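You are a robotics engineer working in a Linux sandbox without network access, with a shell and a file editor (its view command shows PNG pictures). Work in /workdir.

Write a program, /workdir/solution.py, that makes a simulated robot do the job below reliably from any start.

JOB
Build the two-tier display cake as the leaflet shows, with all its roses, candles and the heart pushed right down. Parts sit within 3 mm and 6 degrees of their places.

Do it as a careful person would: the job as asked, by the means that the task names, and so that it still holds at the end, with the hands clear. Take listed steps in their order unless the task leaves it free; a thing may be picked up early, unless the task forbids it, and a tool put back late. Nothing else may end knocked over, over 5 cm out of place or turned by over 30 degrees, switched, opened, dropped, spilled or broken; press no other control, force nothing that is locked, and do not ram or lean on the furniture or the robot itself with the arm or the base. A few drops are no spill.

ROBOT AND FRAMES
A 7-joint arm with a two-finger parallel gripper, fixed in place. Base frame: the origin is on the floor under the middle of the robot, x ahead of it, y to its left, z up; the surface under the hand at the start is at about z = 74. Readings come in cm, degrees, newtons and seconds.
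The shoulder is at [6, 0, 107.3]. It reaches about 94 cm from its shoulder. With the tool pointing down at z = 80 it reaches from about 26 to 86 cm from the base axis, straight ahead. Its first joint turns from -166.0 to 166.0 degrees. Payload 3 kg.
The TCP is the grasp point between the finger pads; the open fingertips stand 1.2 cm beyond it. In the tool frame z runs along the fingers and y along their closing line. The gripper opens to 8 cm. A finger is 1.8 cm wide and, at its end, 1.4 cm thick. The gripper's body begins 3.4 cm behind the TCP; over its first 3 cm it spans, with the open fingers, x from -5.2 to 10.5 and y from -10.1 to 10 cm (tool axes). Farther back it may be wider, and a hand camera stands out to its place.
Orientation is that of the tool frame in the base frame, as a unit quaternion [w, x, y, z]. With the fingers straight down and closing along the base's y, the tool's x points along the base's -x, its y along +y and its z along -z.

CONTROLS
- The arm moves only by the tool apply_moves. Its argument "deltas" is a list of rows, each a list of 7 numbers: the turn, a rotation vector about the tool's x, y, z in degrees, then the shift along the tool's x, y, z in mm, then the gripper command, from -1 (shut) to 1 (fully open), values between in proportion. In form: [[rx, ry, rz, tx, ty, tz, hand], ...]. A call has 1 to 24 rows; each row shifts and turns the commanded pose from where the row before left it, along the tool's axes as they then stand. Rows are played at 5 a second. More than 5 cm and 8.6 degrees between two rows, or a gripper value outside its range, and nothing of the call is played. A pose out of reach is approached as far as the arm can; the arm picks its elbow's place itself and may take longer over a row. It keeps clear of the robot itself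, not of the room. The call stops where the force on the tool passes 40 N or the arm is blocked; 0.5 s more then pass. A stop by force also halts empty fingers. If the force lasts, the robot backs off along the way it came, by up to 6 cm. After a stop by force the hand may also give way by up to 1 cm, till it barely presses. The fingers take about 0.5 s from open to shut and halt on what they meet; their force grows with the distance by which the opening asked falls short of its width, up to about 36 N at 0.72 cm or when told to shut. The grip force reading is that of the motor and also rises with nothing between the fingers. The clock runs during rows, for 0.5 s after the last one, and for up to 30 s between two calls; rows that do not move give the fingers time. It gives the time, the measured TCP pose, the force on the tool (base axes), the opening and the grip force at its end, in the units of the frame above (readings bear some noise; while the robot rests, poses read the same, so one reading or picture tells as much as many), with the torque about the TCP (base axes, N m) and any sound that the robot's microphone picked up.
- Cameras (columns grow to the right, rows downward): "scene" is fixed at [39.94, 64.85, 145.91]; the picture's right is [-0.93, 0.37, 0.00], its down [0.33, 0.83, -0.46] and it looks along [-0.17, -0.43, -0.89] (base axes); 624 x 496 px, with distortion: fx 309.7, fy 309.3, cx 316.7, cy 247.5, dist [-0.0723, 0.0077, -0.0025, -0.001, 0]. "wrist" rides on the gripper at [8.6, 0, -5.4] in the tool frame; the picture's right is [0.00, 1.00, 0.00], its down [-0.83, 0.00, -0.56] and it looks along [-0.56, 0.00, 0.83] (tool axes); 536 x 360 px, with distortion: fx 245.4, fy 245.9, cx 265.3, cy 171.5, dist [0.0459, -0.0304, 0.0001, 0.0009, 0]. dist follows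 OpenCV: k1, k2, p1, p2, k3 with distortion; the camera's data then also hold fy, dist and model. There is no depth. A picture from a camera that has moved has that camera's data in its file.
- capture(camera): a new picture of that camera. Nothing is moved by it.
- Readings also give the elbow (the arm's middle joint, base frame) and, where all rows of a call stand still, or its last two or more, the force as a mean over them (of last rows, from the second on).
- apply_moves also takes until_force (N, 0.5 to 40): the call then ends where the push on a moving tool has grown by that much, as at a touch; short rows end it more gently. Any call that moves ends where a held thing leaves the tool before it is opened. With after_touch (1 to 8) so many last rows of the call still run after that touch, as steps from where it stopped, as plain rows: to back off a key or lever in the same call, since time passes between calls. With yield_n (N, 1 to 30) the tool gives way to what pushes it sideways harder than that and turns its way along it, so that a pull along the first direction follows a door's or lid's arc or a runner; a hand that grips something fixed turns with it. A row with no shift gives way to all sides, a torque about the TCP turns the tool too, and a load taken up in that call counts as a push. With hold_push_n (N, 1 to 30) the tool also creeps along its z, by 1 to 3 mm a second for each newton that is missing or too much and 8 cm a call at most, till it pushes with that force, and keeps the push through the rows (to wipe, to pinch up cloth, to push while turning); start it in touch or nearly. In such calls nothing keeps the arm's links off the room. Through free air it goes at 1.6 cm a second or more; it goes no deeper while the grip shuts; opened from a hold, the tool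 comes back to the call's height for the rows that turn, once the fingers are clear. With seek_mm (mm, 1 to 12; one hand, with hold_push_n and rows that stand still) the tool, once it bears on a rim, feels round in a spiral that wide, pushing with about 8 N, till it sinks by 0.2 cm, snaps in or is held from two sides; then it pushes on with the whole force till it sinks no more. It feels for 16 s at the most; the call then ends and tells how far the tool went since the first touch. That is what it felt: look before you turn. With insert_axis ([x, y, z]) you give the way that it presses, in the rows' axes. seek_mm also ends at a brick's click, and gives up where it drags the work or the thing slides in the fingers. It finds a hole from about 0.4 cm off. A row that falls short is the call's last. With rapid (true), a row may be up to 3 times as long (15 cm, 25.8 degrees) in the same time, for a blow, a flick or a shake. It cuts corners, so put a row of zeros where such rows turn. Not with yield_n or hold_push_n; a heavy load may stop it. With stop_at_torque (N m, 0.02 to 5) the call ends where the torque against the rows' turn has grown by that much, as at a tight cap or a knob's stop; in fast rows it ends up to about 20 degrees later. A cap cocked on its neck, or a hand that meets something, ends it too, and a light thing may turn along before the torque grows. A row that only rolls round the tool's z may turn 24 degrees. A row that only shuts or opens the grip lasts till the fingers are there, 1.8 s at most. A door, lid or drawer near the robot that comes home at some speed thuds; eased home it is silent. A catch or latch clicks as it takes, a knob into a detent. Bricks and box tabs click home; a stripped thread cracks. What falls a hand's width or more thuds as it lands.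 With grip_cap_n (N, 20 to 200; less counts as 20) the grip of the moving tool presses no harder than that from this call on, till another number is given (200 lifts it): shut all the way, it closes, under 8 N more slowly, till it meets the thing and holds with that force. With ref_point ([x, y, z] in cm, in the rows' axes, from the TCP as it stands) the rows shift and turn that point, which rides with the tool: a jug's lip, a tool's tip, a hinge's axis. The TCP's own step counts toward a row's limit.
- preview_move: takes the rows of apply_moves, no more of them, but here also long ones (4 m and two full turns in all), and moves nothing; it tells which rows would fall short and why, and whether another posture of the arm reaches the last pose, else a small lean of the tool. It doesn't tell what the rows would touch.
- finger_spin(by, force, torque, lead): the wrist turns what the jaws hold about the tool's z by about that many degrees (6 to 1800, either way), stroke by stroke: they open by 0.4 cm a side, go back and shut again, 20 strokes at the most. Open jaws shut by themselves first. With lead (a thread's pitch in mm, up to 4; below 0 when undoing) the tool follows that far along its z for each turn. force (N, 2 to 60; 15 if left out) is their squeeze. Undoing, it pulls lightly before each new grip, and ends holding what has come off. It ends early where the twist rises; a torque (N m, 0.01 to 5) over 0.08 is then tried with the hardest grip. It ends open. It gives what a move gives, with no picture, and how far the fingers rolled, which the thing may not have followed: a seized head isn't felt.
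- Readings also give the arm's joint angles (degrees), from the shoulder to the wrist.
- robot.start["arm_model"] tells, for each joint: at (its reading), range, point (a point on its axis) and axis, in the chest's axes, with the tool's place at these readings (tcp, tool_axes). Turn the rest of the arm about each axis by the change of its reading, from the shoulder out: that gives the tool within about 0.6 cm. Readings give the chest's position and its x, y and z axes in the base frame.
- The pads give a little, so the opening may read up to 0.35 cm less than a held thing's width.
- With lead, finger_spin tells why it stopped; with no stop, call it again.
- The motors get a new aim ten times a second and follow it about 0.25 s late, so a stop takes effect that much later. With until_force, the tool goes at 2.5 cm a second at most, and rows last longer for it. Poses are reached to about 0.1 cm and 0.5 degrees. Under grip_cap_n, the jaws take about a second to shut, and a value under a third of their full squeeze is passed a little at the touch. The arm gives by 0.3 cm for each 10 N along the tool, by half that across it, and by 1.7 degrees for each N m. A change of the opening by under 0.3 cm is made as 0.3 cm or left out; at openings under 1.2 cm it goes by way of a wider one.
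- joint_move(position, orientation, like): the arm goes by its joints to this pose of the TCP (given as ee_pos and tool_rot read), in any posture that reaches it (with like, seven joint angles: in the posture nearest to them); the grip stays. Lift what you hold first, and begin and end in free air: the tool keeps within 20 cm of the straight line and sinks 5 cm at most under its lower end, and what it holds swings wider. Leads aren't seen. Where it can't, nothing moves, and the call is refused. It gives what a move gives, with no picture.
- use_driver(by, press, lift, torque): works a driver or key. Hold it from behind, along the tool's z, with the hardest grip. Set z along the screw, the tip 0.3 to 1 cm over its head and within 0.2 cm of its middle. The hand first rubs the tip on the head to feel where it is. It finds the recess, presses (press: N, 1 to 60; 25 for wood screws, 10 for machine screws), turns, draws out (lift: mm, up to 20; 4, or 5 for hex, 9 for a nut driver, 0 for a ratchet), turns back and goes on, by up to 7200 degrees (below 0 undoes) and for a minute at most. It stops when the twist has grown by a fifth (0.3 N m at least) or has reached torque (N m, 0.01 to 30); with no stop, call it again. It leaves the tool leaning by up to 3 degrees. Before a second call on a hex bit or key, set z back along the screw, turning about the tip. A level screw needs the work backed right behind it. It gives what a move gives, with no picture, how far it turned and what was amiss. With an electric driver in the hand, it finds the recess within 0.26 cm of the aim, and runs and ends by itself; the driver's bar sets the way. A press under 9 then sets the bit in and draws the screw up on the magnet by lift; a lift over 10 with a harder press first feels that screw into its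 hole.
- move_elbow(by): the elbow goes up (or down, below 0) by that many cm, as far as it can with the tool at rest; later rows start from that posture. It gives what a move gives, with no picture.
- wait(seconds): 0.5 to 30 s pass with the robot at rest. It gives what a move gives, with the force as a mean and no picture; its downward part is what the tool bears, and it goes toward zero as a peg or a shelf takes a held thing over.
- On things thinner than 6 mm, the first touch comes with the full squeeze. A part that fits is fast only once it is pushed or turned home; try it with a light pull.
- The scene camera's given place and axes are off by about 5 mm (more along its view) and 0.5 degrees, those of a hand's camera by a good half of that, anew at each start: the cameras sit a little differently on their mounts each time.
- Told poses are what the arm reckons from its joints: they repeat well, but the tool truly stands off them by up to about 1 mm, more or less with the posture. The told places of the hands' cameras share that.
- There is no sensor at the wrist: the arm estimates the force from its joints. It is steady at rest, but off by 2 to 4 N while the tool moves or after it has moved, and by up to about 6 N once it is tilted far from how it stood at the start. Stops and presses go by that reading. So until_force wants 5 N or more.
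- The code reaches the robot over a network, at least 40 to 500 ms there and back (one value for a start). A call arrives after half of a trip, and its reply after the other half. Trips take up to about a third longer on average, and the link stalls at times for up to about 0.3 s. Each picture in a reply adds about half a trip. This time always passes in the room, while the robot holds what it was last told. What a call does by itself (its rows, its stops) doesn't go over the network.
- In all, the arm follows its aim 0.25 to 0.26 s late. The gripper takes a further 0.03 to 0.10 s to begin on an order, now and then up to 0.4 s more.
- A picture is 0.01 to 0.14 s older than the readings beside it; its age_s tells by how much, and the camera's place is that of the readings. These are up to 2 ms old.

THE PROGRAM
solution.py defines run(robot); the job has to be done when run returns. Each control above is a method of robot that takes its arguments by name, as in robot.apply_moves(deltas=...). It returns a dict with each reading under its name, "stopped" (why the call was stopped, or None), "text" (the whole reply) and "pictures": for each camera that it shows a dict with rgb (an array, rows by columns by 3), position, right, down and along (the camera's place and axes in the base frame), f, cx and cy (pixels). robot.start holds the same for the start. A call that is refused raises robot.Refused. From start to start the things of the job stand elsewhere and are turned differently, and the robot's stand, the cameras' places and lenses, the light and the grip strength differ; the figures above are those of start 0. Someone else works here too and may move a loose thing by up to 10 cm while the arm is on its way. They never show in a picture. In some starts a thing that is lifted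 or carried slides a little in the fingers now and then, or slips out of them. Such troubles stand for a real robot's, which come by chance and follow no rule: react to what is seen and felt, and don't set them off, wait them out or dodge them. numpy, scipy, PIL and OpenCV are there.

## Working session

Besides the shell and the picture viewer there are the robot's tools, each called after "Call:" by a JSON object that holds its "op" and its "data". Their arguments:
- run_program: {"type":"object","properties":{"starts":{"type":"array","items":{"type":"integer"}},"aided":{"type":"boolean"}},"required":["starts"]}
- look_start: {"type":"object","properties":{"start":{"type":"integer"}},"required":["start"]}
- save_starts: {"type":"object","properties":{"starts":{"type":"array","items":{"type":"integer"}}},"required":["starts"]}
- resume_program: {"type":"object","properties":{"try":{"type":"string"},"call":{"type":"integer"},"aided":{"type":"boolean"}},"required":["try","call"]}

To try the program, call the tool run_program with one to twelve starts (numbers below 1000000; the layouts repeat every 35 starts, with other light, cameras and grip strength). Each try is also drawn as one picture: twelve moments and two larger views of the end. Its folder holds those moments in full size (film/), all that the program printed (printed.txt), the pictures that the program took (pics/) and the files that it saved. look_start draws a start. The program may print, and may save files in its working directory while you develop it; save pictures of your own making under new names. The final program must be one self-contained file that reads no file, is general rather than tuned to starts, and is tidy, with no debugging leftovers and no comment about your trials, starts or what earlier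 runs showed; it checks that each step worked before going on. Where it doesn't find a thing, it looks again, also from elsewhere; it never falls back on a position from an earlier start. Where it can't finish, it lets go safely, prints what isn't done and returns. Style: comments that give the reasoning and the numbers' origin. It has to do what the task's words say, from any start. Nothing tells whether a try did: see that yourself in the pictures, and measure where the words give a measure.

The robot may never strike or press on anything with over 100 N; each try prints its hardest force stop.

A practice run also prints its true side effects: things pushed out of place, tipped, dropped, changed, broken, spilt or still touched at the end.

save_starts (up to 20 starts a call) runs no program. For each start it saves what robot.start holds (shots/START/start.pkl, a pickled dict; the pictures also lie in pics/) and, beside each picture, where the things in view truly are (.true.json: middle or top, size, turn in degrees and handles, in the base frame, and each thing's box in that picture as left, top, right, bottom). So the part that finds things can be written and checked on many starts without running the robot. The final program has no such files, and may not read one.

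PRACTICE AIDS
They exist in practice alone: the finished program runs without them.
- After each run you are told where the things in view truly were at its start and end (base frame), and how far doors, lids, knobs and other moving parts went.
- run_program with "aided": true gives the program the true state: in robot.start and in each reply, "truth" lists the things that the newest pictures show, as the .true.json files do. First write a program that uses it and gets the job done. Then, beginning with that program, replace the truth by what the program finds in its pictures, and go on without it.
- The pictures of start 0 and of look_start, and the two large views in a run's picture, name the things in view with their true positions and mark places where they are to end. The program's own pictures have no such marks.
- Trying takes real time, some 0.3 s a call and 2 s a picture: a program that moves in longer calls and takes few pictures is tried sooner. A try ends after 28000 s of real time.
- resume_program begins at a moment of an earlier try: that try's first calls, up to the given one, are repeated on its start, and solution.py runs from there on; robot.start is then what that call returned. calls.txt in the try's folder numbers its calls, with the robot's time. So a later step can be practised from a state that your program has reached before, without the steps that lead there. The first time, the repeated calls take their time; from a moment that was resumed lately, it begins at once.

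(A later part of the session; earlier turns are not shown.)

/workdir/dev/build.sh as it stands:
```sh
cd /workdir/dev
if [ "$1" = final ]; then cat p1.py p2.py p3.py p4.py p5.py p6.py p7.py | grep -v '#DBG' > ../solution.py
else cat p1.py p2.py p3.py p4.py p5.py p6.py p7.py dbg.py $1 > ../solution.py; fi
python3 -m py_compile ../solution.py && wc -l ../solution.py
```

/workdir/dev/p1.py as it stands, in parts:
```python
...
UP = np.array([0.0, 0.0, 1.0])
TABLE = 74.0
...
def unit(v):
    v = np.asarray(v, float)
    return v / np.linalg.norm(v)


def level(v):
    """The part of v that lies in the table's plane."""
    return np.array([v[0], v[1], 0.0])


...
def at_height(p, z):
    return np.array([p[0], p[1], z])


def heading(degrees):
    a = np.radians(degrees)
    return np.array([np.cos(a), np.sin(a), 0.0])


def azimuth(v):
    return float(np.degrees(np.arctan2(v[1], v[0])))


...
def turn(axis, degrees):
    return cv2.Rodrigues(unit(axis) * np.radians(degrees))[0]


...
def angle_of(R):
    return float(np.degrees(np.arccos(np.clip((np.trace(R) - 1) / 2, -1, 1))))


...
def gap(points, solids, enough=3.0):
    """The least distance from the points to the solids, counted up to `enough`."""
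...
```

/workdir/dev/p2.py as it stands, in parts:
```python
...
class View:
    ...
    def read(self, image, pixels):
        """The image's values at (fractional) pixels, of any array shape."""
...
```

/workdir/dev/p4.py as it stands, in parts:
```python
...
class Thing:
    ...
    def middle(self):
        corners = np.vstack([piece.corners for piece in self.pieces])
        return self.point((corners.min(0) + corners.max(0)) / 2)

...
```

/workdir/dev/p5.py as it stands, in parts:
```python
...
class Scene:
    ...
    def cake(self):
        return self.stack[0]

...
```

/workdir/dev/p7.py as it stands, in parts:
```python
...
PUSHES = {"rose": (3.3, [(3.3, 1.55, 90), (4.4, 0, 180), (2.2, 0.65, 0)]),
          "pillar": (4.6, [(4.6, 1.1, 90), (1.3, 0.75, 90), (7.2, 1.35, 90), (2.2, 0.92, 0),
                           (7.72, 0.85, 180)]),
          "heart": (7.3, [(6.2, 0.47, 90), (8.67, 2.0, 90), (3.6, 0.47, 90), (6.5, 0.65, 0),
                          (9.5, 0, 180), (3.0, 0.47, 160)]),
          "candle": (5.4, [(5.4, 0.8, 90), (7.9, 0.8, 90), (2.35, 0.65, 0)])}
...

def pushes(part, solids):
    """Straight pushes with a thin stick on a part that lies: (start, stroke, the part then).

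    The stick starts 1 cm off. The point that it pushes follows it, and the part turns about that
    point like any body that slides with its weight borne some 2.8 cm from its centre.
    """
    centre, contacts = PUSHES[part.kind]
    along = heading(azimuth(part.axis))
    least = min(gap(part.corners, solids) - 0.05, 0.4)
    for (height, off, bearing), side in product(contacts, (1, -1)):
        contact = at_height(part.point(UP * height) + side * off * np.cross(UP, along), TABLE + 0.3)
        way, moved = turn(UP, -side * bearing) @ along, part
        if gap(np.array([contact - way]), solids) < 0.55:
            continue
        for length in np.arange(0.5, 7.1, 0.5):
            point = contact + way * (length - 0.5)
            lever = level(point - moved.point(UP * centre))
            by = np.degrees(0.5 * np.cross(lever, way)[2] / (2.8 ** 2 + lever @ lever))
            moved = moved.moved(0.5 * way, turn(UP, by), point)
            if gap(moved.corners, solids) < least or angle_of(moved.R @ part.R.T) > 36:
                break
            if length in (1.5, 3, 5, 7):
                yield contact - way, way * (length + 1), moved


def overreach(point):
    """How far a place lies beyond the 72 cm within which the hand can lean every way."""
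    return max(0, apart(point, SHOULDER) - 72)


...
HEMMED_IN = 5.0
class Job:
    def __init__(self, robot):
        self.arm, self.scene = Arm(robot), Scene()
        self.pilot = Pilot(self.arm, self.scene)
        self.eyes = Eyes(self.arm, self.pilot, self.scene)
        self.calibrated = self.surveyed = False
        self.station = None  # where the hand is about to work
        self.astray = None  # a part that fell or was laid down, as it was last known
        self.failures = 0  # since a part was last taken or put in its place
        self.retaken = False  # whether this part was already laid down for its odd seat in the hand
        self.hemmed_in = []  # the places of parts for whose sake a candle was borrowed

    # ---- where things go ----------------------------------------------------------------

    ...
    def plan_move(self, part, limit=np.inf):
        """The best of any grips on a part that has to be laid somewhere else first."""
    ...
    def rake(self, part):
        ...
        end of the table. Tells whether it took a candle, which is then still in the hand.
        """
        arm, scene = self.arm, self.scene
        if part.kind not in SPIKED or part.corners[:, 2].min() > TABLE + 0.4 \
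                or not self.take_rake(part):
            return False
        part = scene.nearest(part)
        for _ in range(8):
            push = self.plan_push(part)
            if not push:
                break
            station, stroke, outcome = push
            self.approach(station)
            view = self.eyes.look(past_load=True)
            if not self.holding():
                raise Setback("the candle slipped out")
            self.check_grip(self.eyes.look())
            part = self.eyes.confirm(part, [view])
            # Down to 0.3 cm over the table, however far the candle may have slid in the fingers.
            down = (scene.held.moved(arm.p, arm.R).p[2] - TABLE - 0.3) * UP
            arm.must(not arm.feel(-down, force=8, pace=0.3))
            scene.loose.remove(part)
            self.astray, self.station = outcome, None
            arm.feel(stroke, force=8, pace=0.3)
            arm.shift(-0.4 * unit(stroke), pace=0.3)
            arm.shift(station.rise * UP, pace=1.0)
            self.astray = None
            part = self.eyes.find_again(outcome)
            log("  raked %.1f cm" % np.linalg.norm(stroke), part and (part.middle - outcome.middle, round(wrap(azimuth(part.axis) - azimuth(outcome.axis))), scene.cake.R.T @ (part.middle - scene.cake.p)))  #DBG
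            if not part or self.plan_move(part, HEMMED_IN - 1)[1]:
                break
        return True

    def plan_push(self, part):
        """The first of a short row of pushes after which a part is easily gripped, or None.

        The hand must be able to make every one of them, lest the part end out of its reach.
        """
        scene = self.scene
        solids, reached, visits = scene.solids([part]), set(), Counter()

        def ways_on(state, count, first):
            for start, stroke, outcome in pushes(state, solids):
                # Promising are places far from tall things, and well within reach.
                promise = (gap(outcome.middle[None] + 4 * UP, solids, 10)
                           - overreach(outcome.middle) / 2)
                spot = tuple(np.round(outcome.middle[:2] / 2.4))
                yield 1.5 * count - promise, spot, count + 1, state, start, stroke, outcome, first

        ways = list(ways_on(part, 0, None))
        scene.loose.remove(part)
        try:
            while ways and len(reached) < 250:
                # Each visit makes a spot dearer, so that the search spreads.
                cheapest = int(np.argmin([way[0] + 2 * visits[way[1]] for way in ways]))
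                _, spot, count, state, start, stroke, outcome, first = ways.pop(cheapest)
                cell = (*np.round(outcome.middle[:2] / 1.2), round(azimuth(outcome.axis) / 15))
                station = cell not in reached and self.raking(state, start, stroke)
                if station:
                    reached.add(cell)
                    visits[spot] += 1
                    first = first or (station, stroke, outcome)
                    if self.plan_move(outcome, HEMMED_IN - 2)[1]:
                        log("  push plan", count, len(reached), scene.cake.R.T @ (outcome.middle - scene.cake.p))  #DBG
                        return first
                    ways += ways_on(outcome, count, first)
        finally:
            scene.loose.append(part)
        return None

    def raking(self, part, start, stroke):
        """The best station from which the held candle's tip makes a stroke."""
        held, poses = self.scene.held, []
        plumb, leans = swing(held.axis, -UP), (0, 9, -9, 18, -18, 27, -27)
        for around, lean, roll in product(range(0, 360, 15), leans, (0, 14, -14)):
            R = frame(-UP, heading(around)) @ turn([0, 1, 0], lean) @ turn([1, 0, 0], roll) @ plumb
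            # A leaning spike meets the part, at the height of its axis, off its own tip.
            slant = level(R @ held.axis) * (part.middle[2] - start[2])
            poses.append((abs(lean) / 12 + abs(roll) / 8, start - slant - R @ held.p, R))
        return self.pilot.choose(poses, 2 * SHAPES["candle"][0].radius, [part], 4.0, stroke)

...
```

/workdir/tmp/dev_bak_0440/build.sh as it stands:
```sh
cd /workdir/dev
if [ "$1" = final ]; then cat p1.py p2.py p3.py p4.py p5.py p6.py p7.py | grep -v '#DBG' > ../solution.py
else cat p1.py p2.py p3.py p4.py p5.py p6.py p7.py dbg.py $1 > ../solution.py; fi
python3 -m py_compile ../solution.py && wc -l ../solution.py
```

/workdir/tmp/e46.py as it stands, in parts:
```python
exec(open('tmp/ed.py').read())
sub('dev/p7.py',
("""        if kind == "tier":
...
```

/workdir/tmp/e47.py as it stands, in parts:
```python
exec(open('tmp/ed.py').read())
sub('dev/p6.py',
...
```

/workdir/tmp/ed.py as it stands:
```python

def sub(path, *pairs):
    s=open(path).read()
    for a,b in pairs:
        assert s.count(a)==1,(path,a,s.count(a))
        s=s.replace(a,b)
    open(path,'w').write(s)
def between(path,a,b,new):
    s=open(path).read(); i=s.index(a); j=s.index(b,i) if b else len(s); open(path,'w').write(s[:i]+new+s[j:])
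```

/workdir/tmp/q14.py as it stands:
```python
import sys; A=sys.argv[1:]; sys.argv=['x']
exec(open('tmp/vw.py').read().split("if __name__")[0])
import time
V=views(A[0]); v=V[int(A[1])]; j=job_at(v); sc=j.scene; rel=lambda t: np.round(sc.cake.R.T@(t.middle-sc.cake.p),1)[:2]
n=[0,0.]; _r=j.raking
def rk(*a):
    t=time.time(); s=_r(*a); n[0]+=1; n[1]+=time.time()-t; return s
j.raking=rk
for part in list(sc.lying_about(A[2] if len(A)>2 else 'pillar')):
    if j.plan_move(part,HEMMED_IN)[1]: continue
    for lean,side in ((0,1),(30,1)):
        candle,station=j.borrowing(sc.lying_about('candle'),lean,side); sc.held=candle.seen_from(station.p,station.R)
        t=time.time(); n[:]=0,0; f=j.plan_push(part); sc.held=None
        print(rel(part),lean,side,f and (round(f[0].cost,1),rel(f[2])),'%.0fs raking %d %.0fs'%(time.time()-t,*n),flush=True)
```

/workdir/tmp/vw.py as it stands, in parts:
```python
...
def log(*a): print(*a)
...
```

```bash
cd /workdir; cat > tmp/e48.py <<'EOF'
exec(open('tmp/ed.py').read())
P='dev/p7.py'
between(P,"def pushes(part, solids):","def overreach(point):",'''# Which of the PUSHES it is, the stick's way, and the part before and after.
Push = namedtuple("Push", "style start stroke before after")


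def pushes(part, solids):
    """Straight pushes with a thin stick on a part that lies.

    The stick starts 1 cm off. The point that it pushes follows it, and the part turns about that
    point like any body that slides with its weight borne some 2.8 cm from its centre. A pillar
    that is pushed from the side just rolls, on its two like collars.
    """
    centre, styles = PUSHES[part.kind]
    along = heading(azimuth(part.axis))
    least = min(gap(part.corners, solids) - 0.05, 0.4)
    for style, side in product(styles, (1, -1)):
        height, off, bearing = style
        contact = at_height(part.point(UP * height) + side * off * np.cross(UP, along), TABLE + 0.3)
        way, moved = turn(UP, -side * bearing) @ along, part
        if gap(np.array([contact - way]), solids) < 0.55:
            continue
        rolls = part.kind == "pillar" and bearing == 90
        for length in np.arange(0.5, 7.1, 0.5):
            point = contact + way * (length - 0.5)
            lever = level(point - moved.point(UP * centre))
            by = np.degrees(0.5 * np.cross(lever, way)[2] / (2.8 ** 2 + lever @ lever))
            moved = moved.moved(0.5 * way, turn(UP, 0 if rolls else by), point)
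            if gap(moved.corners, solids) < least or angle_of(moved.R @ part.R.T) > 36:
                break
            if length in (1.5, 3, 5, 7):
                yield Push(style, contact - way, way * (length + 1), part, moved)


''')
between(P,"    def plan_push(self, part):","    def raking(self",'''    def plan_push(self, part):
        """The first of a short row of pushes that frees a part, with its station, or None.

        The hand must be able to make every one of them, lest the part end out of its reach.
        """
        scene = self.scene
        solids, reached, visits = scene.solids([part]), set(), Counter()

        def ways_on(state, effort, first):
            for push in pushes(state, solids):
                # Promising are places far from tall things, and well within reach.
                place = push.after.middle
                promise = gap(place[None] + 4 * UP, solids, 10) - overreach(place) / 2
                total = effort + 1.5 + 5 * self.missed[push.style]
                yield total - promise, tuple(np.round(place[:2] / 2.4)), total, push, first

        ways = list(ways_on(part, 0, None))
        scene.loose.remove(part)
        try:
            while ways and len(reached) < 250:
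                # Each visit makes a spot dearer, so that the search spreads.
                cheapest = int(np.argmin([way[0] + 2 * visits[way[1]] for way in ways]))
                _, spot, effort, push, first = ways.pop(cheapest)
                state = push.after
                cell = (*np.round(state.middle[:2] / 1.2), round(azimuth(state.axis) / 15))
                station = cell not in reached and self.raking(push)
                if station:
                    reached.add(cell)
                    visits[spot] += 1
                    first = first or (push, station)
                    if self.frees(push):
                        log("  push plan", effort, len(reached), scene.cake.R.T @ (state.middle - scene.cake.p), first[0].style)  #DBG
                        return first
                    ways += ways_on(state, effort, first)
        finally:
            scene.loose.append(part)
        return None

    def frees(self, push):
        """Whether a push leaves a part easy to grip, even if it ends 4 mm and 6 degrees off."""
        part, way = push.after, unit(push.stroke)
        return self.plan_move(part, HEMMED_IN - 2)[1] and all(
            self.plan_move(part.moved(far * way, turn(UP, by), part.middle), HEMMED_IN - 1)[1]
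            for far, by in product((-0.4, 0.4), (-6, 6)))

''')
sub(P,
("""    def raking(self, part, start, stroke):
        \"\"\"The best station from which the held candle's tip makes a stroke.\"\"\"
        held, poses = self.scene.held, []
""","""    def raking(self, push):
        \"\"\"The best station from which the held candle's tip makes a push.\"\"\"
        held, poses = self.scene.held, []
        _, start, stroke, part, _ = push
"""),
("""            push = self.plan_push(part)
            if not push:
                break
            station, stroke, outcome = push
""","""            plan = self.plan_push(part)
            if not plan:
                break
            (style, _, stroke, _, outcome), station = plan
"""),
("""            if not part or self.plan_move(part, HEMMED_IN - 1)[1]:
                break
""","""            if not part or self.plan_move(part, HEMMED_IN - 1)[1]:
                break
            self.missed[style] += dist(part.p, outcome.p) > 2
"""),
("""        self.hemmed_in = []  # the places of parts for whose sake a candle was borrowed
""","""        self.hemmed_in = []  # the places of parts for whose sake a candle was borrowed
        self.missed = Counter()  # how often each of the PUSHES has gone wide
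"""))
EOF
python3 tmp/e48.py; bash dev/build.sh; sed -i 's/f and (round(f\[0\].cost,1),rel(f\[2\]))/f and (round(float(f[1].cost),1),rel(f[0].after))/; s/for lean,side in ((0,1),(30,1)):/for lean,side in ((0,1),):/' tmp/q14.py
(OMP_NUM_THREADS=1 timeout 560 python3 tmp/q14.py 075_start174 84 heart > tmp/o1.txt 2>&1;  OMP_NUM_THREADS=1 timeout 300 python3 tmp/q14.py 072_start147 40 >> tmp/o1.txt 2>&1) & OMP_NUM_THREADS=1 timeout 560 python3 tmp/q14.py 075_start163 46; wait; echo; cat tmp/o1.txt; python3 tmp/vw.py 075_start174 "[87,89]" 1.2 2
```

```text
2853 ../solution.py
  push plan 7.5 36 [ 8.76 16.32  1.12] (2.2, 0.92, 0)
[-1.5 15.4] 0 1 (1.4, array([-4.1, 19. ])) 40s raking 59 23s

  push plan 6.0 18 [ 12.52 -12.8    0.59] (3.0, 0.47, 160)
[20.4 11.2] 0 1 (1.8, array([17.1,  5.2])) 23s raking 22 13s
  push plan 3.0 15 [-28.51   6.22   1.1 ] (4.6, 1.1, 90)
[-27.2  20.2] 0 1 (2.3, array([-27.9,  13.2])) 15s raking 16 5s
  push plan 12.0 23 [-22.02  -1.06   1.09] (4.6, 1.1, 90)
[-6.  16.2] 0 1 (0.8, array([-9., 16.])) 32s raking 25 21s
```

View /workdir/tmp/a.png

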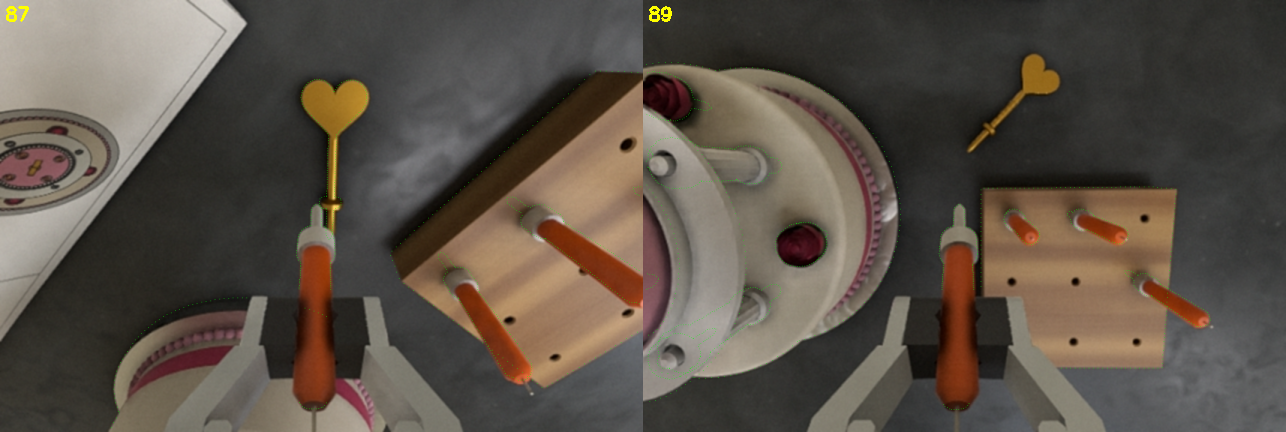

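```bash
cd /workdir && wc -l dev/*.py solution.py && grep -n "missed\|(3.0, 0.47" dev/*.py
```

```text
    54 dev/base0.py
    66 dev/dbg.py
    14 dev/dl.py
    45 dev/kin0.py
    15 dev/lay.py
   315 dev/p1.py
   252 dev/p2.py
   131 dev/p3.py
   366 dev/p4.py
   274 dev/p5.py
   476 dev/p6.py
   973 dev/p7.py
     6 dev/t0.py
     8 dev/t1.py
    18 dev/t2.py
    29 dev/t3.py
    26 dev/x1.py
    25 dev/x10.py
    13 dev/x11.py
     7 dev/x12.py
    52 dev/x13.py
    11 dev/x14.py
    12 dev/x15.py
    23 dev/x16.py
    29 dev/x17.py
     5 dev/x18.py
    44 dev/x2.py
    52 dev/x3.py
    36 dev/x4.py
    58 dev/x5.py
    50 dev/x6.py
    32 dev/x7.py
    24 dev/x8.py
    17 dev/x9.py
    50 dev/x_collect.py
    61 dev/x_common.py
     1 dev/x_m.py
     4 dev/x_t.py
    11 dev/xr.py
  2853 solution.py
  6538 total
dev/p6.py:88:        self.doubted = []  # places at which a neighbour was missed: one new survey settles each
dev/p7.py:38:                          (9.5, 0, 180), (3.0, 0.47, 160)]),
dev/p7.py:256:        self.missed = Counter()  # how often each of the PUSHES has gone wide
dev/p7.py:432:            raise Setback("the fingers missed the %s" % kind)
dev/p7.py:571:            self.missed[style] += dist(part.p, outcome.p) > 2
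dev/p7.py:587:                total = effort + 1.5 + 5 * self.missed[push.style]
```

```bash
cd /workdir && cat dev/p7*.py | sed -n 1,520p
```

```text
# --------------------------------------------------------------------------------------
# Ways to hold the parts
# --------------------------------------------------------------------------------------

PAD = np.array([0.0, 0.0, 0.35])  # the middle of the finger pads, in the tool's frame

# opening: of the fingers before and after; widths: what the opening reads with the part held;
# squeeze: newtons; depth: from the mouth of its hole (or the top of pegs or ring) to its seat;
# spin: the turn after which it fits again.
Handling = namedtuple("Handling", "opening widths squeeze depth spin")
HANDLING = {"rose": Handling(3.6, (1.5, 2.8), 25, 2.4, 10),
            "pillar": Handling(3.2, (0.4, 2.3), 200, 2.45, 10),
            "plate": Handling(3.8, (0.12, 2.8), 200, 0.9, 90),
            "tier": Handling(5.56, (4.4, 5.45), 20, 0.8, 90),
            "heart": Handling(2.4, (0.22, 0.75), 200, 2.4, 180),
            "candle": Handling(2.3, (0.8, 1.35), 25, 2.45, 10)}
# For the spiked parts: how far from the tip the pads sit, and the angles between the fingers
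# and the spike, the handiest first. Parts that lie are taken aslant and stood up by the wrist.
SPIKED = {"rose": [(3.5, 0)] + [(3.85, lean) for lean in (14, 28, 42, 56)],
          "pillar": [(5.0, 50), (5.0, 42), (5.1, 57), (5.35, 64), (5.35, 72), (5.0, 34)],
          "heart": [(4.7, 55), (4.6, 47), (4.8, 63), (4.9, 72)],
          "candle": [(6.85, lean) for lean in (0, 12, 24, 36, 48, 60)]}
# Where else they can be held, just to move them: the distance from the tip and the thickness.
WAISTS = {"rose": [(3.4, 2.6)],
          "pillar": [(4.95, 1.7), (2.75, 2.2), (7.2, 2.2), (1.3, 1.0), (8.45, 0.8)],
          "heart": [(4.7, 0.5), (8.5, 3.5), (1.2, 0.5)],
          "candle": [(5.5, 1.1), (7.7, 1.1), (3.0, 1.5)]}


# How they are pushed where they lie: the distance of the centre of mass from the tip, and the
# places for the stick (from the tip, off the axis) with the angle of the push to the axis.
PUSHES = {"rose": (3.3, [(3.3, 1.55, 90), (4.4, 0, 180), (2.2, 0.65, 0)]),
          "pillar": (4.6, [(4.6, 1.1, 90), (1.3, 0.75, 90), (7.2, 1.35, 90), (2.2, 0.92, 0),
                           (7.72, 0.85, 180)]),
          "heart": (7.3, [(6.2, 0.47, 90), (8.67, 2.0, 90), (3.6, 0.47, 90), (6.5, 0.65, 0),
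                          (9.5, 0, 180), (3.0, 0.47, 160)]),
          "candle": (5.4, [(5.4, 0.8, 90), (7.9, 0.8, 90), (2.35, 0.65, 0)])}


def pose_for(goal, held):
    """Where the tool must be for a thing, given in the tool's frame, to be at `goal`."""
    R = goal.R @ held.R.T
    return goal.p - R @ held.p, R


def spiked_grips(part, height, lean, side):
    """Tool poses round a spiked part, with the fingers closing about level across it."""
    grips, axis = [], part.axis
    surface = max(TABLE, part.corners[:, 2].min() - 0.05)
    fingers = finger_points(HANDLING[part.kind].opening)
    for around in range(0, 360, 9):
        out = frame(axis, UP if abs(axis[2]) < 0.95 else None) @ heading(around)
        y, z = side * np.cross(axis, out), turn(np.cross(axis, out), lean) @ -axis
        if abs(y[2]) > 0.33 or z[2] > -0.45:
            continue
        R = np.column_stack([np.cross(y, z), y, z])
        p = part.point(UP * height) - R @ PAD
        # Over the table the hand rises until its fingertips are free; the pads reach 0.85 down.
        way = unit(UP - y * y[2])
        lift = max(0, surface + 0.14 - (fingers @ R[2] + p[2]).min()) / way[2]
        if lift < 0.85:
            grips.append((lift + 8 * abs(y[2]), p + way * lift, R))
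    return grips


def level_grips(point, across, opening, floor, reach, cost):
    """Tool poses that close along `across` at a point, leaning either way over the table.

    The fingertips reach `reach` cm past the point, but stay above the height `floor`.
    """
    grips = []
    for side in (1, -1):
        for lean in range(-24, 61, 6):
            R = frame(-UP, side * np.cross(across, UP)) @ turn([0, 1, 0], lean)
            p = point - R[:, 2] * (1.2 - reach)
            lift = max(0, floor + 0.14 - (finger_points(opening) @ R[2] + p[2]).min())
            grips.append((cost + abs(lean) / 40 + lift, p + UP * lift, R))
    return grips


def odd_grips(part):
    """Grips, as (opening, poses), that serve only to move a spiked part somewhere else."""
    height, opening = SPIKED[part.kind][0][0], HANDLING[part.kind].opening
    yield opening, [(cost + abs(lean - 90) / 60, p, R) for lean in range(30, 160, 12)
                    for side in (1, -1) for cost, p, R in spiked_grips(part, height, lean, side)]
    if abs(part.axis[2]) > 0.6:
        return
    floor = max(TABLE, part.corners[:, 2].min() - 0.05)
    along = unit(level(part.axis))
    across = np.cross(UP, along)
    if part.kind == "pillar":
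        # Lengthwise, by the collars' outer faces, the fingertips just short of spike and peg.
        yield 6.2, level_grips(part.point(UP * 4.96), along, 6.2, floor, -0.62, 2)
    if part.kind == "heart":
        # Slantwise across the blade, from one straight edge to the other lobe.
        for side in (1, -1):
            middle = part.point(UP * 8.2) + 0.4 * side * across
            yield 4.4, level_grips(middle, unit(along + side * across), 4.4, floor, 0.85, 2)
    # Off its middle or askew: the part swings into line as the fingers close.
    for skew in (0, 10, -10, 20, -20, 30, -30, 45, -45, 60, -60):
        for rank, (height, thickness) in enumerate(WAISTS[part.kind]):
            askew = np.radians(abs(skew))
            opening = (thickness + 1.0 + 1.8 * np.sin(askew)) / np.cos(askew)
            if opening < 7:
                yield opening, level_grips(part.point(UP * height), turn(UP, skew) @ across,
                                           opening, floor, 0.55, abs(skew) / 12 + 0.4 * rank)


def slanted(out, axis, side, slope, lean):
    """Tool axes that close along a radius, `slope` degrees downhill outward, leaning sideways."""
    y = side * turn(np.cross(axis, out), slope) @ out
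    z = turn(y, lean) @ frame(y, -axis)[:, 0]
    return np.column_stack([np.cross(y, z), y, z])


def rim_grips(plate):
    """The plate is clamped, between two holes, from inside its ring to its outer edge.

    The line from the ring's top (radius 5.17, 1.2 high) to the edge's foot slopes by 25 degrees.
    """
    return [(abs(lean) / 28, plate.point(UP * 0.6) + 6.33 * out - 0.7 * R[:, 2], R)
            for out in AXES @ plate.R.T for side in (1, -1) for lean in (0, 14, -14, 28, -28)
            for R in [slanted(out, plate.axis, side, 25, lean)]]


def ring_grips(plate):
    """Flat on the table, it can only be pinched by the thin wall of its ring, best squarely."""
    return [(2 + abs(lean) / 4 + slope / 8,
             plate.point(UP * (PLATE_FLOOR + 0.1 - (finger_points(2) @ R.T @ plate.axis).min()))
             + 5.33 * out, R)
            for out in AXES @ plate.R.T for side in (1, -1) for lean in (0, 14, -14, 28, -28)
            for slope in (0, 6) for R in [slanted(out, plate.axis, side, slope, lean)]]


def tier_grips(tier):
    """The tier, 10 cm across, is too wide for the hand: it is pinched from hole to side.

    The corner of one fingertip sits in the mouth of the centre hole; the other finger closes
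    on the side wall, 21 degrees down from there. It holds where it meets the wall in line
    with the holes' pattern or halfway between.
    """
    grips = []
    for around in range(0, 360, 45):
        for side in (1, -1):
            out = tier.R @ heading(around + 3 * side)
            for lean in (44, 38, 51):
                R = slanted(out, tier.axis, side, 21, lean)
                corner = [-0.85, -side * HANDLING["tier"].opening / 2, 1.15]
                grips.append((abs(lean - 44) / 7, tier.point(UP * TIER_HEIGHT) - R @ corner, R))
    return grips


# Which of the PUSHES it is, the stick's way, and the part before and after.
Push = namedtuple("Push", "style start stroke before after")


def pushes(part, solids):
    """Straight pushes with a thin stick on a part that lies.

    The stick starts 1 cm off. The point that it pushes follows it, and the part turns about that
    point like any body that slides with its weight borne some 2.8 cm from its centre. A pillar
    that is pushed from the side just rolls, on its two like collars.
    """
    centre, styles = PUSHES[part.kind]
    along = heading(azimuth(part.axis))
    least = min(gap(part.corners, solids) - 0.05, 0.4)
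    for style, side in product(styles, (1, -1)):
        height, off, bearing = style
        contact = at_height(part.point(UP * height) + side * off * np.cross(UP, along), TABLE + 0.3)
        way, moved = turn(UP, -side * bearing) @ along, part
        if gap(np.array([contact - way]), solids) < 0.55:
            continue
        rolls = part.kind == "pillar" and bearing == 90
        for length in np.arange(0.5, 7.1, 0.5):
            point = contact + way * (length - 0.5)
            lever = level(point - moved.point(UP * centre))
            by = np.degrees(0.5 * np.cross(lever, way)[2] / (2.8 ** 2 + lever @ lever))
            moved = moved.moved(0.5 * way, turn(UP, 0 if rolls else by), point)
            if gap(moved.corners, solids) < least or angle_of(moved.R @ part.R.T) > 36:
                break
            if length in (1.5, 3, 5, 7):
                yield Push(style, contact - way, way * (length + 1), part, moved)


def overreach(point):
    """How far a place lies beyond the 72 cm within which the hand can lean every way."""
    return max(0, apart(point, SHOULDER) - 72)


def at_most(length, vector):
    return vector * min(1, length / (np.linalg.norm(vector) + 1e-9))


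def centred(held):
    """A spiked part as the closing fingers leave it: its axis midway between the pads."""
    if abs(held.axis[1]) > 0.95:
        return held
    pivot = held.p - held.axis * held.p[1] / held.axis[1] if abs(held.axis[1]) > 0.15 \
        else held.p + held.axis * ((PAD - held.p) @ held.axis)
    return held.moved(-pivot * [0, 1, 0], swing(held.axis, held.axis * [1, 0, 1]), pivot)


def slipped(part, view, axes, pad):
    """The best fit of a part that may have slid between the pads, or turned about them.

    Along the camera's line of sight all slips look alike, so the likeliest is preferred: a
    small one, and downward.
    """
    x, y, z = axes.T
    if part.kind in SPIKED:
        along = unit(part.axis - y * (part.axis @ y))
        slack = np.array([0.1, 0.05, 0.2, 1, 3, 1.5])
        slides = [by * along for by in (0, -0.45, 0.45, -0.9, 0.9, -1.4, -1.9)]
        slides += [by * np.cross(y, along) for by in (0.4, -0.4)]
        turns = [turn(y, by) for by in (0, 10, -10)]
    else:
        # The plate is clamped at its edge, and sags.
        slack = np.array([0.2, 0.1, 0.2, 3, 3, 1])
        slides = [0 * z, 0.4 * z]
        turns = [turn(x, sag) @ turn(y, by) for sag in (0, 7, -7, 15, -15) for by in (0, 9, -9)]
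    slips = list(product(slides, turns)) + [(0, turn(y, by)) for by in (20, -20, 32, -32, 45, -45)]
    fits = [Fit(part.moved(*slip, pad), [view], slack, (), WIDE, axes, pad) for slip in slips]

    def worth(fit):
        slide = fit.thing.point(part.R.T @ (pad - part.p)) - pad
        return (fit.support + 0.2 * fit.contrast - angle_between(fit.thing.axis, part.axis) / 120
                - 0.4 * np.linalg.norm(level(slide)) - 0.05 * abs(slide[2]))

    return max(fits, key=worth)


# --------------------------------------------------------------------------------------
# The job
# --------------------------------------------------------------------------------------

# A pick and a placing that cost more than this together lean far or pass very close to
# something: it is safer to lay the part down elsewhere first.
AWKWARD = 9.0
# Likewise, a part that can only be taken at more than this cost is first raked out into the open.
HEMMED_IN = 5.0


class Job:
    def __init__(self, robot):
        self.arm, self.scene = Arm(robot), Scene()
        self.pilot = Pilot(self.arm, self.scene)
        self.eyes = Eyes(self.arm, self.pilot, self.scene)
        self.calibrated = self.surveyed = False
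        self.station = None  # where the hand is about to work
        self.astray = None  # a part that fell or was laid down, as it was last known
        self.failures = 0  # since a part was last taken or put in its place
        self.retaken = False  # whether this part was already laid down for its odd seat in the hand
        self.hemmed_in = []  # the places of parts for whose sake a candle was borrowed
        self.missed = Counter()  # how often each of the PUSHES has gone wide

    # ---- where things go ----------------------------------------------------------------

    def borrowed(self, kind):
        """A candle in the hand before its turn was in the way or is a rake: it goes back."""
        return kind == "candle" and not self.scene.mounted("heart")

    def seat(self, kind):
        """The place of the next part of a kind. Far holes come first, while they are free."""
        scene, cake = self.scene, self.scene.cake
        if self.borrowed(kind):
            blocks = scene.lying_about("block")
            free = [site for block in blocks for site in block.point(BLOCK_SITES)
                    if gap(site[None] + 3 * UP, scene.solids(blocks)) > 2.5]
            free.sort(key=lambda site: 2 * overreach(site) - dist(site, self.hemmed_in[-1]))
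            return Thing(kind, free[0]) if free else None
        if kind == "plate":
            height = CAKE_HEIGHT - HANDLING["pillar"].depth + PILLAR_SHOULDER
            return Thing(kind, cake.point(UP * height), cake.R)
        if kind == "tier":
            if not scene.mounted("plate"):
                return None
            # Its ring leaves it 1.7 mm of play, of which 1 mm makes up for a plate off centre.
            floor = scene.mounted("plate")[0].point(UP * PLATE_FLOOR)
            return Thing(kind, floor + at_most(0.1, level(cake.p - floor)), cake.R)
        base = cake if kind in ("rose", "pillar") else scene.mounted("tier")[0]
        holes = {"rose": ROSE_HOLES, "pillar": PILLAR_HOLES, "heart": TIER_HOLES[:1],
                 "candle": TIER_HOLES[1:]}[kind] + UP * HOLES[base.kind][0]
        free = [hole for hole in holes if all(apart(base.point(hole), part.p) > 1
                                              for part in scene.mounted(kind))]
        mouth = base.point(max(free, key=lambda hole: hole @ base.R.T @ cake.R @ [0.3, 1, 0]))
        return Thing(kind, mouth - UP * HANDLING[kind].depth, cake.R)

    def pull(self, seat):
        """How far a spike, on its way into the light tier, is to draw that toward its ideal place.

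        The play of the plate on its pegs and of the tier in its ring adds up to over 3 mm.
        """
        if seat.kind not in ("heart", "candle") or self.borrowed(seat.kind):
            return np.zeros(3)
        ways = [level(ideal - seat.p) for ideal in self.scene.cake.point(TIER_HOLES)]
        return at_most(0.25, min(ways, key=np.linalg.norm))

    def placing(self, held, but=None):
        """The best station from which a part, held in this way, is put in its place.

        `but` is the part itself, where it still lies.
        """
        kind, scene = held.kind, self.scene
        seat, handling = self.seat(kind), HANDLING[kind]
        if not seat:
            return None
        poses = [(0, *pose_for(Thing(kind, seat.p, seat.R @ turn(UP, spin)), held))
                 for spin in range(0, 360, handling.spin)]
        if kind == "heart":
            # The hand leaves it backward, and must have the reach for that.
            poses = [(0, p, R) for _, p, R in poses if best_posture(p - 9 * R[:, 2], R) is not None]
        work = [thing for thing in scene.stack if thing.kind in HOLES] + scene.lying_about("block")
        work += [but] if but else []
        return self.pilot.choose(poses, handling.opening, work, handling.depth + 3.5)

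    def picking(self, part, grips, opening):
        """The best of some grips on a loose part."""
        work = [part] + [thing for thing in self.scene.things() if thing.kind not in SPIKED
                         and thing is not part and gap(part.corners, thing.solids) < 0.2]
        return self.pilot.choose(grips, opening, work, 5.0)

    def plan(self, part):
        """The best grip by which a part can be both taken and put in place: (cost, station)."""
        opening = HANDLING[part.kind].opening
        if part.kind in SPIKED:
            styles = [(0.3 * rank, spiked_grips(part, height, lean, side), opening)
                      for rank, (height, lean) in enumerate(SPIKED[part.kind]) for side in (1, -1)]
        elif part.kind == "plate":
            styles = [(0, [grip], opening) for grip in rim_grips(part)]
            styles.append((0, ring_grips(part), 2.0))
        else:
            styles = [(0, [grip], opening) for grip in tier_grips(part)]
        picks = [(prior, self.picking(part, *style)) for prior, *style in styles]
        best = (np.inf, None)
        for cost, pick in sorted(((prior + pick.cost, pick) for prior, pick in picks if pick),
                                 key=lambda option: option[0]):
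            place = cost < best[0] and self.placing(part.seen_from(pick.p, pick.R), part)
            if place and cost + place.cost < best[0]:
                best = (cost + place.cost, pick)
        return best

    def plan_move(self, part, limit=np.inf):
        """The best of any grips on a part that has to be laid somewhere else first."""
        best = (limit, None)
        for opening, grips in odd_grips(part) if part.kind in SPIKED else ():
            pick = self.picking(part, [grip for grip in grips if grip[0] < best[0]], opening)
            cost = pick and pick.cost + 2 * self.shove(part, pick)
            if pick and cost < best[0]:
                best = (cost, pick)
        return best

    def shove(self, part, station):
        """How deep a part that is gripped askew would swing into its neighbours."""
        swung = centred(part.seen_from(station.p, station.R)).moved(station.p, station.R)
        solids = self.scene.solids([part])
        return max(0, min(gap(part.corners, solids), 0) - gap(swung.corners, solids))

    # ---- taking -------------------------------------------------------------------------

    def approach(self, station):
        self.station = station
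        self.pilot.travel(station.p + UP * station.rise, station.R, station.posture)

    def holding(self):
        return self.arm.width > HANDLING[self.scene.held.kind].widths[0]

    def fetch(self, kind):
        """Takes a part of a kind; one that lies awkwardly is laid down anew instead."""
        if not self.scene.lying_about(kind):
            self.eyes.seek(kind)
        parts = self.scene.lying_about(kind)
        costs = [min(self.plan(part)[0], 50) for part in parts]
        if min(costs) > AWKWARD:
            costs = np.minimum(costs, [AWKWARD + self.plan_move(part)[0] for part in parts])
        log("fetch", kind, np.array(costs))  #DBG
        # Of parts that are all out of reach, each setback gives another one its turn.
        number = int(np.argmin(costs)) if min(costs) < 50 else self.failures % len(parts)
        part = self.eyes.inspect(parts[number])
        if kind not in SPIKED:
            self.eyes.locate_stack()
        cost, pick = self.plan(part)
        if cost > AWKWARD:
            other_cost, other = self.plan_move(part)
            # Candles bar the hand within 12 cm, and the wrist of the stretched arm within 30.
            if min(cost - AWKWARD, other_cost) > HEMMED_IN \
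                    and (self.rake(part) or self.make_room(part, 12 if pick or other else 30)):
                return
            if AWKWARD + other_cost < cost:
                log("  re-lay %.1f %.1f" % (cost, other_cost))  #DBG
                self.pick(part, other, np.inf)
                return self.set_down()
        if pick:
            self.pick(part, pick, HANDLING[kind].widths[1])
        elif kind == "tier" or not self.lift_tier(part):
            raise Setback("the hand can't get at the %s" % kind)

    def pick(self, part, station, widest):
        arm, scene, kind = self.arm, self.scene, part.kind
        held = part.seen_from(station.p, station.R)
        log("  pick cost %.1f lean %.0f tilt %.0f camz %.2f" % (station.cost, angle_between(held.axis, -UP), angle_between(station.R[:, 2], -UP), station.R[2, 0]))  #DBG
        arm.set_opening(station.opening)
        self.approach(station)
        # A last look, from the posture of the grasp: someone may have moved something.
        view = self.eyes.look()
        seen = self.eyes.confirm(part, [view], by_holes=kind == "tier")
        self.eyes.check_neighbours(seen, view)
        if dist(seen.middle, part.middle) > 0.8:
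            raise Setback("the %s has moved" % kind)
        part = seen
        p, R = pose_for(part, held)
        arm.must(arm.glide(p + UP, R, pace=0.5, until_force=10))
        arm.settle(p + UP, R)
        if kind == "tier":
            # Aimed 0.3 too deep, the fingertip bears on the hole's mouth with about 8 N.
            arm.glide(p - 0.3 * UP, R, pace=0.15)
            arm.opening = 4.0
            arm.play([[0] * 6] * 6, grip_cap_n=HANDLING[kind].squeeze)
        else:
            if arm.feel(p - arm.p, pace=0.15):
                if arm.p[2] > p[2] + 0.4:
                    raise Setback("the fingers met something above the %s" % kind)
                arm.shift(0.2 * UP, pace=0.2)
            arm.squeeze(HANDLING[kind].squeeze)
        held = part.seen_from(arm.p, arm.R)
        scene.held = centred(held) if kind in SPIKED else held
        log("  grip w %.2f" % arm.width, arm.p - p, arm.force)  #DBG
        if not self.holding() or arm.width > widest:
            scene.held = None
            arm.set_opening(station.opening)
            raise Setback("the fingers missed the %s" % kind)
        scene.loose.remove(part)
        self.station, self.failures = None, 0
        arm.must(arm.shift(0.7 * UP, pace=0.1 if kind == "tier" else 0.25))
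        arm.must(arm.shift((station.rise - 0.7) * UP, pace=1.0))
        if not self.holding():
            raise Setback("the %s slipped out" % kind)
        if kind not in SPIKED:
            self.check_grip(self.eyes.look())

    def check_grip(self, view, sunk=None):
        """Sees how the part sits in the fingers: the tier sags, and any part may slide or turn.

        `sunk` tells how much lower than was thought its tip has been felt to be. Returns whether
        the part could be made out.
        """
        arm, scene = self.arm, self.scene
        part = scene.held.moved(arm.p, arm.R)
        pad, still = arm.p + arm.R @ PAD, False
        if part.kind == "tier":
            fit = Fit(part, [view], np.array([0.2, 0.1, 0.2, 3, 3, 3]), (), WIDE, arm.R, pad,
                      hole_marks(part, view))
            moved = fit.support > 0.5
            log("  in hand %.2f/%d" % (fit.support, fit.count), fit.thing.middle - part.middle, "ang %.1f" % angle_of(fit.thing.R @ part.R.T), "w %.2f" % arm.width, "| was", err(part), "fit", err(fit.thing))  #DBG
        elif sunk is not None:
            # With the tip's height known, one picture tells the rest well.
            fit = max((Fit(part.moved(0, turn(arm.R[:, 1], by), pad).moved(-sunk * UP), [view],
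                           np.array([0.5, 0.5, 0.08, 4, 4, 4]), (), WIDE, pivot=part.p - sunk * UP)
                       for by in (0, 6, -6, 12, -12)), key=lambda fit: fit.support)
            moved = fit.support > 0.7
            log("  felt %.2f: %.2f" % (sunk, fit.support), "tip", arm.R.T @ (fit.thing.p - part.p), "| was", err(part, arm.R), "fit", err(fit.thing, arm.R))  #DBG
        else:
            kept = Fit(part, [view], np.array([0.04] * 3 + [0.5] * 3), (), (2, 2), arm.R, pad)
            fit = kept if kept.support > 0.8 else slipped(part, view, arm.R, pad)
            # One picture tells depth less well than the grasp did: trust it only for a real slip.
            pixels = np.abs(view.project(fit.thing.corners) - view.project(part.corners)).max()
            moved = fit.support > max(0.8, kept.support + 0.2) and pixels > 4
            still = kept.support > 0.45
            log("  in hand kept %.2f wide %.2f px %.1f" % (kept.support, fit.support, pixels), "SLIP" * bool(moved), "tip", arm.R.T @ (fit.thing.p - part.p), "ang %.1f" % angle_between(fit.thing.axis, part.axis), "| was", err(part, arm.R), "fit", err(fit.thing, arm.R))  #DBG
        if moved:
            scene.held = fit.thing.seen_from(arm.p, arm.R)
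        return moved or still

    # ---- parts that the hand can't get at -----------------------------------------------

    def borrowing(self, candles, lean=0, side=1):
        """The handiest of some standing candles and a grip on it, or None."""
        height, opening = SPIKED["candle"][0][0], HANDLING["candle"].opening
        picks = [(one, self.picking(one, spiked_grips(one, height, lean, side), opening))
                 for one in filter(upright, candles)]
        if len(self.hemmed_in) >= 8 or not self.borrowed("candle"):
            return None
        return min((pick for pick in picks if pick[1]), key=lambda pick: pick[1].cost, default=None)

    def borrow(self, candle, station, part):
        """Takes a candle for the sake of a part."""
        self.hemmed_in.append(part.middle)
        self.pick(self.eyes.inspect(candle), station, HANDLING["candle"].widths[1])

    def make_room(self, part, radius):
        """Takes the candle that most bars the way to a part, to put it back farther off."""
        scene, costs = self.scene, {}
        for candle in scene.lying_about("candle"):
            distance = apart(candle.p, part.middle)
            if distance < radius:
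                scene.loose.remove(candle)
                costs[candle] = min(self.plan(part)[0], 50) + distance / 10
                scene.loose.append(candle)
        log("  make room", np.array(list(costs.values())))  #DBG
        for candle in sorted(costs, key=costs.get):
            loan = self.borrowing([candle])
            if loan:
                self.borrow(*loan, part)
                return True
        return False

    def lift_tier(self, part):
        """Takes the loose tier away from a part. With no seat yet, it is laid down in the open."""
        handling = HANDLING["tier"]
        for tier in self.scene.lying_about("tier"):
            if apart(tier.p, part.middle) < 16:
                tier = self.eyes.inspect(tier)
                station = self.picking(tier, tier_grips(tier), handling.opening)
                log("  lift tier", station and station.cost)  #DBG
                if station:
                    self.pick(tier, station, handling.widths[1])
                    return True
        return False
```

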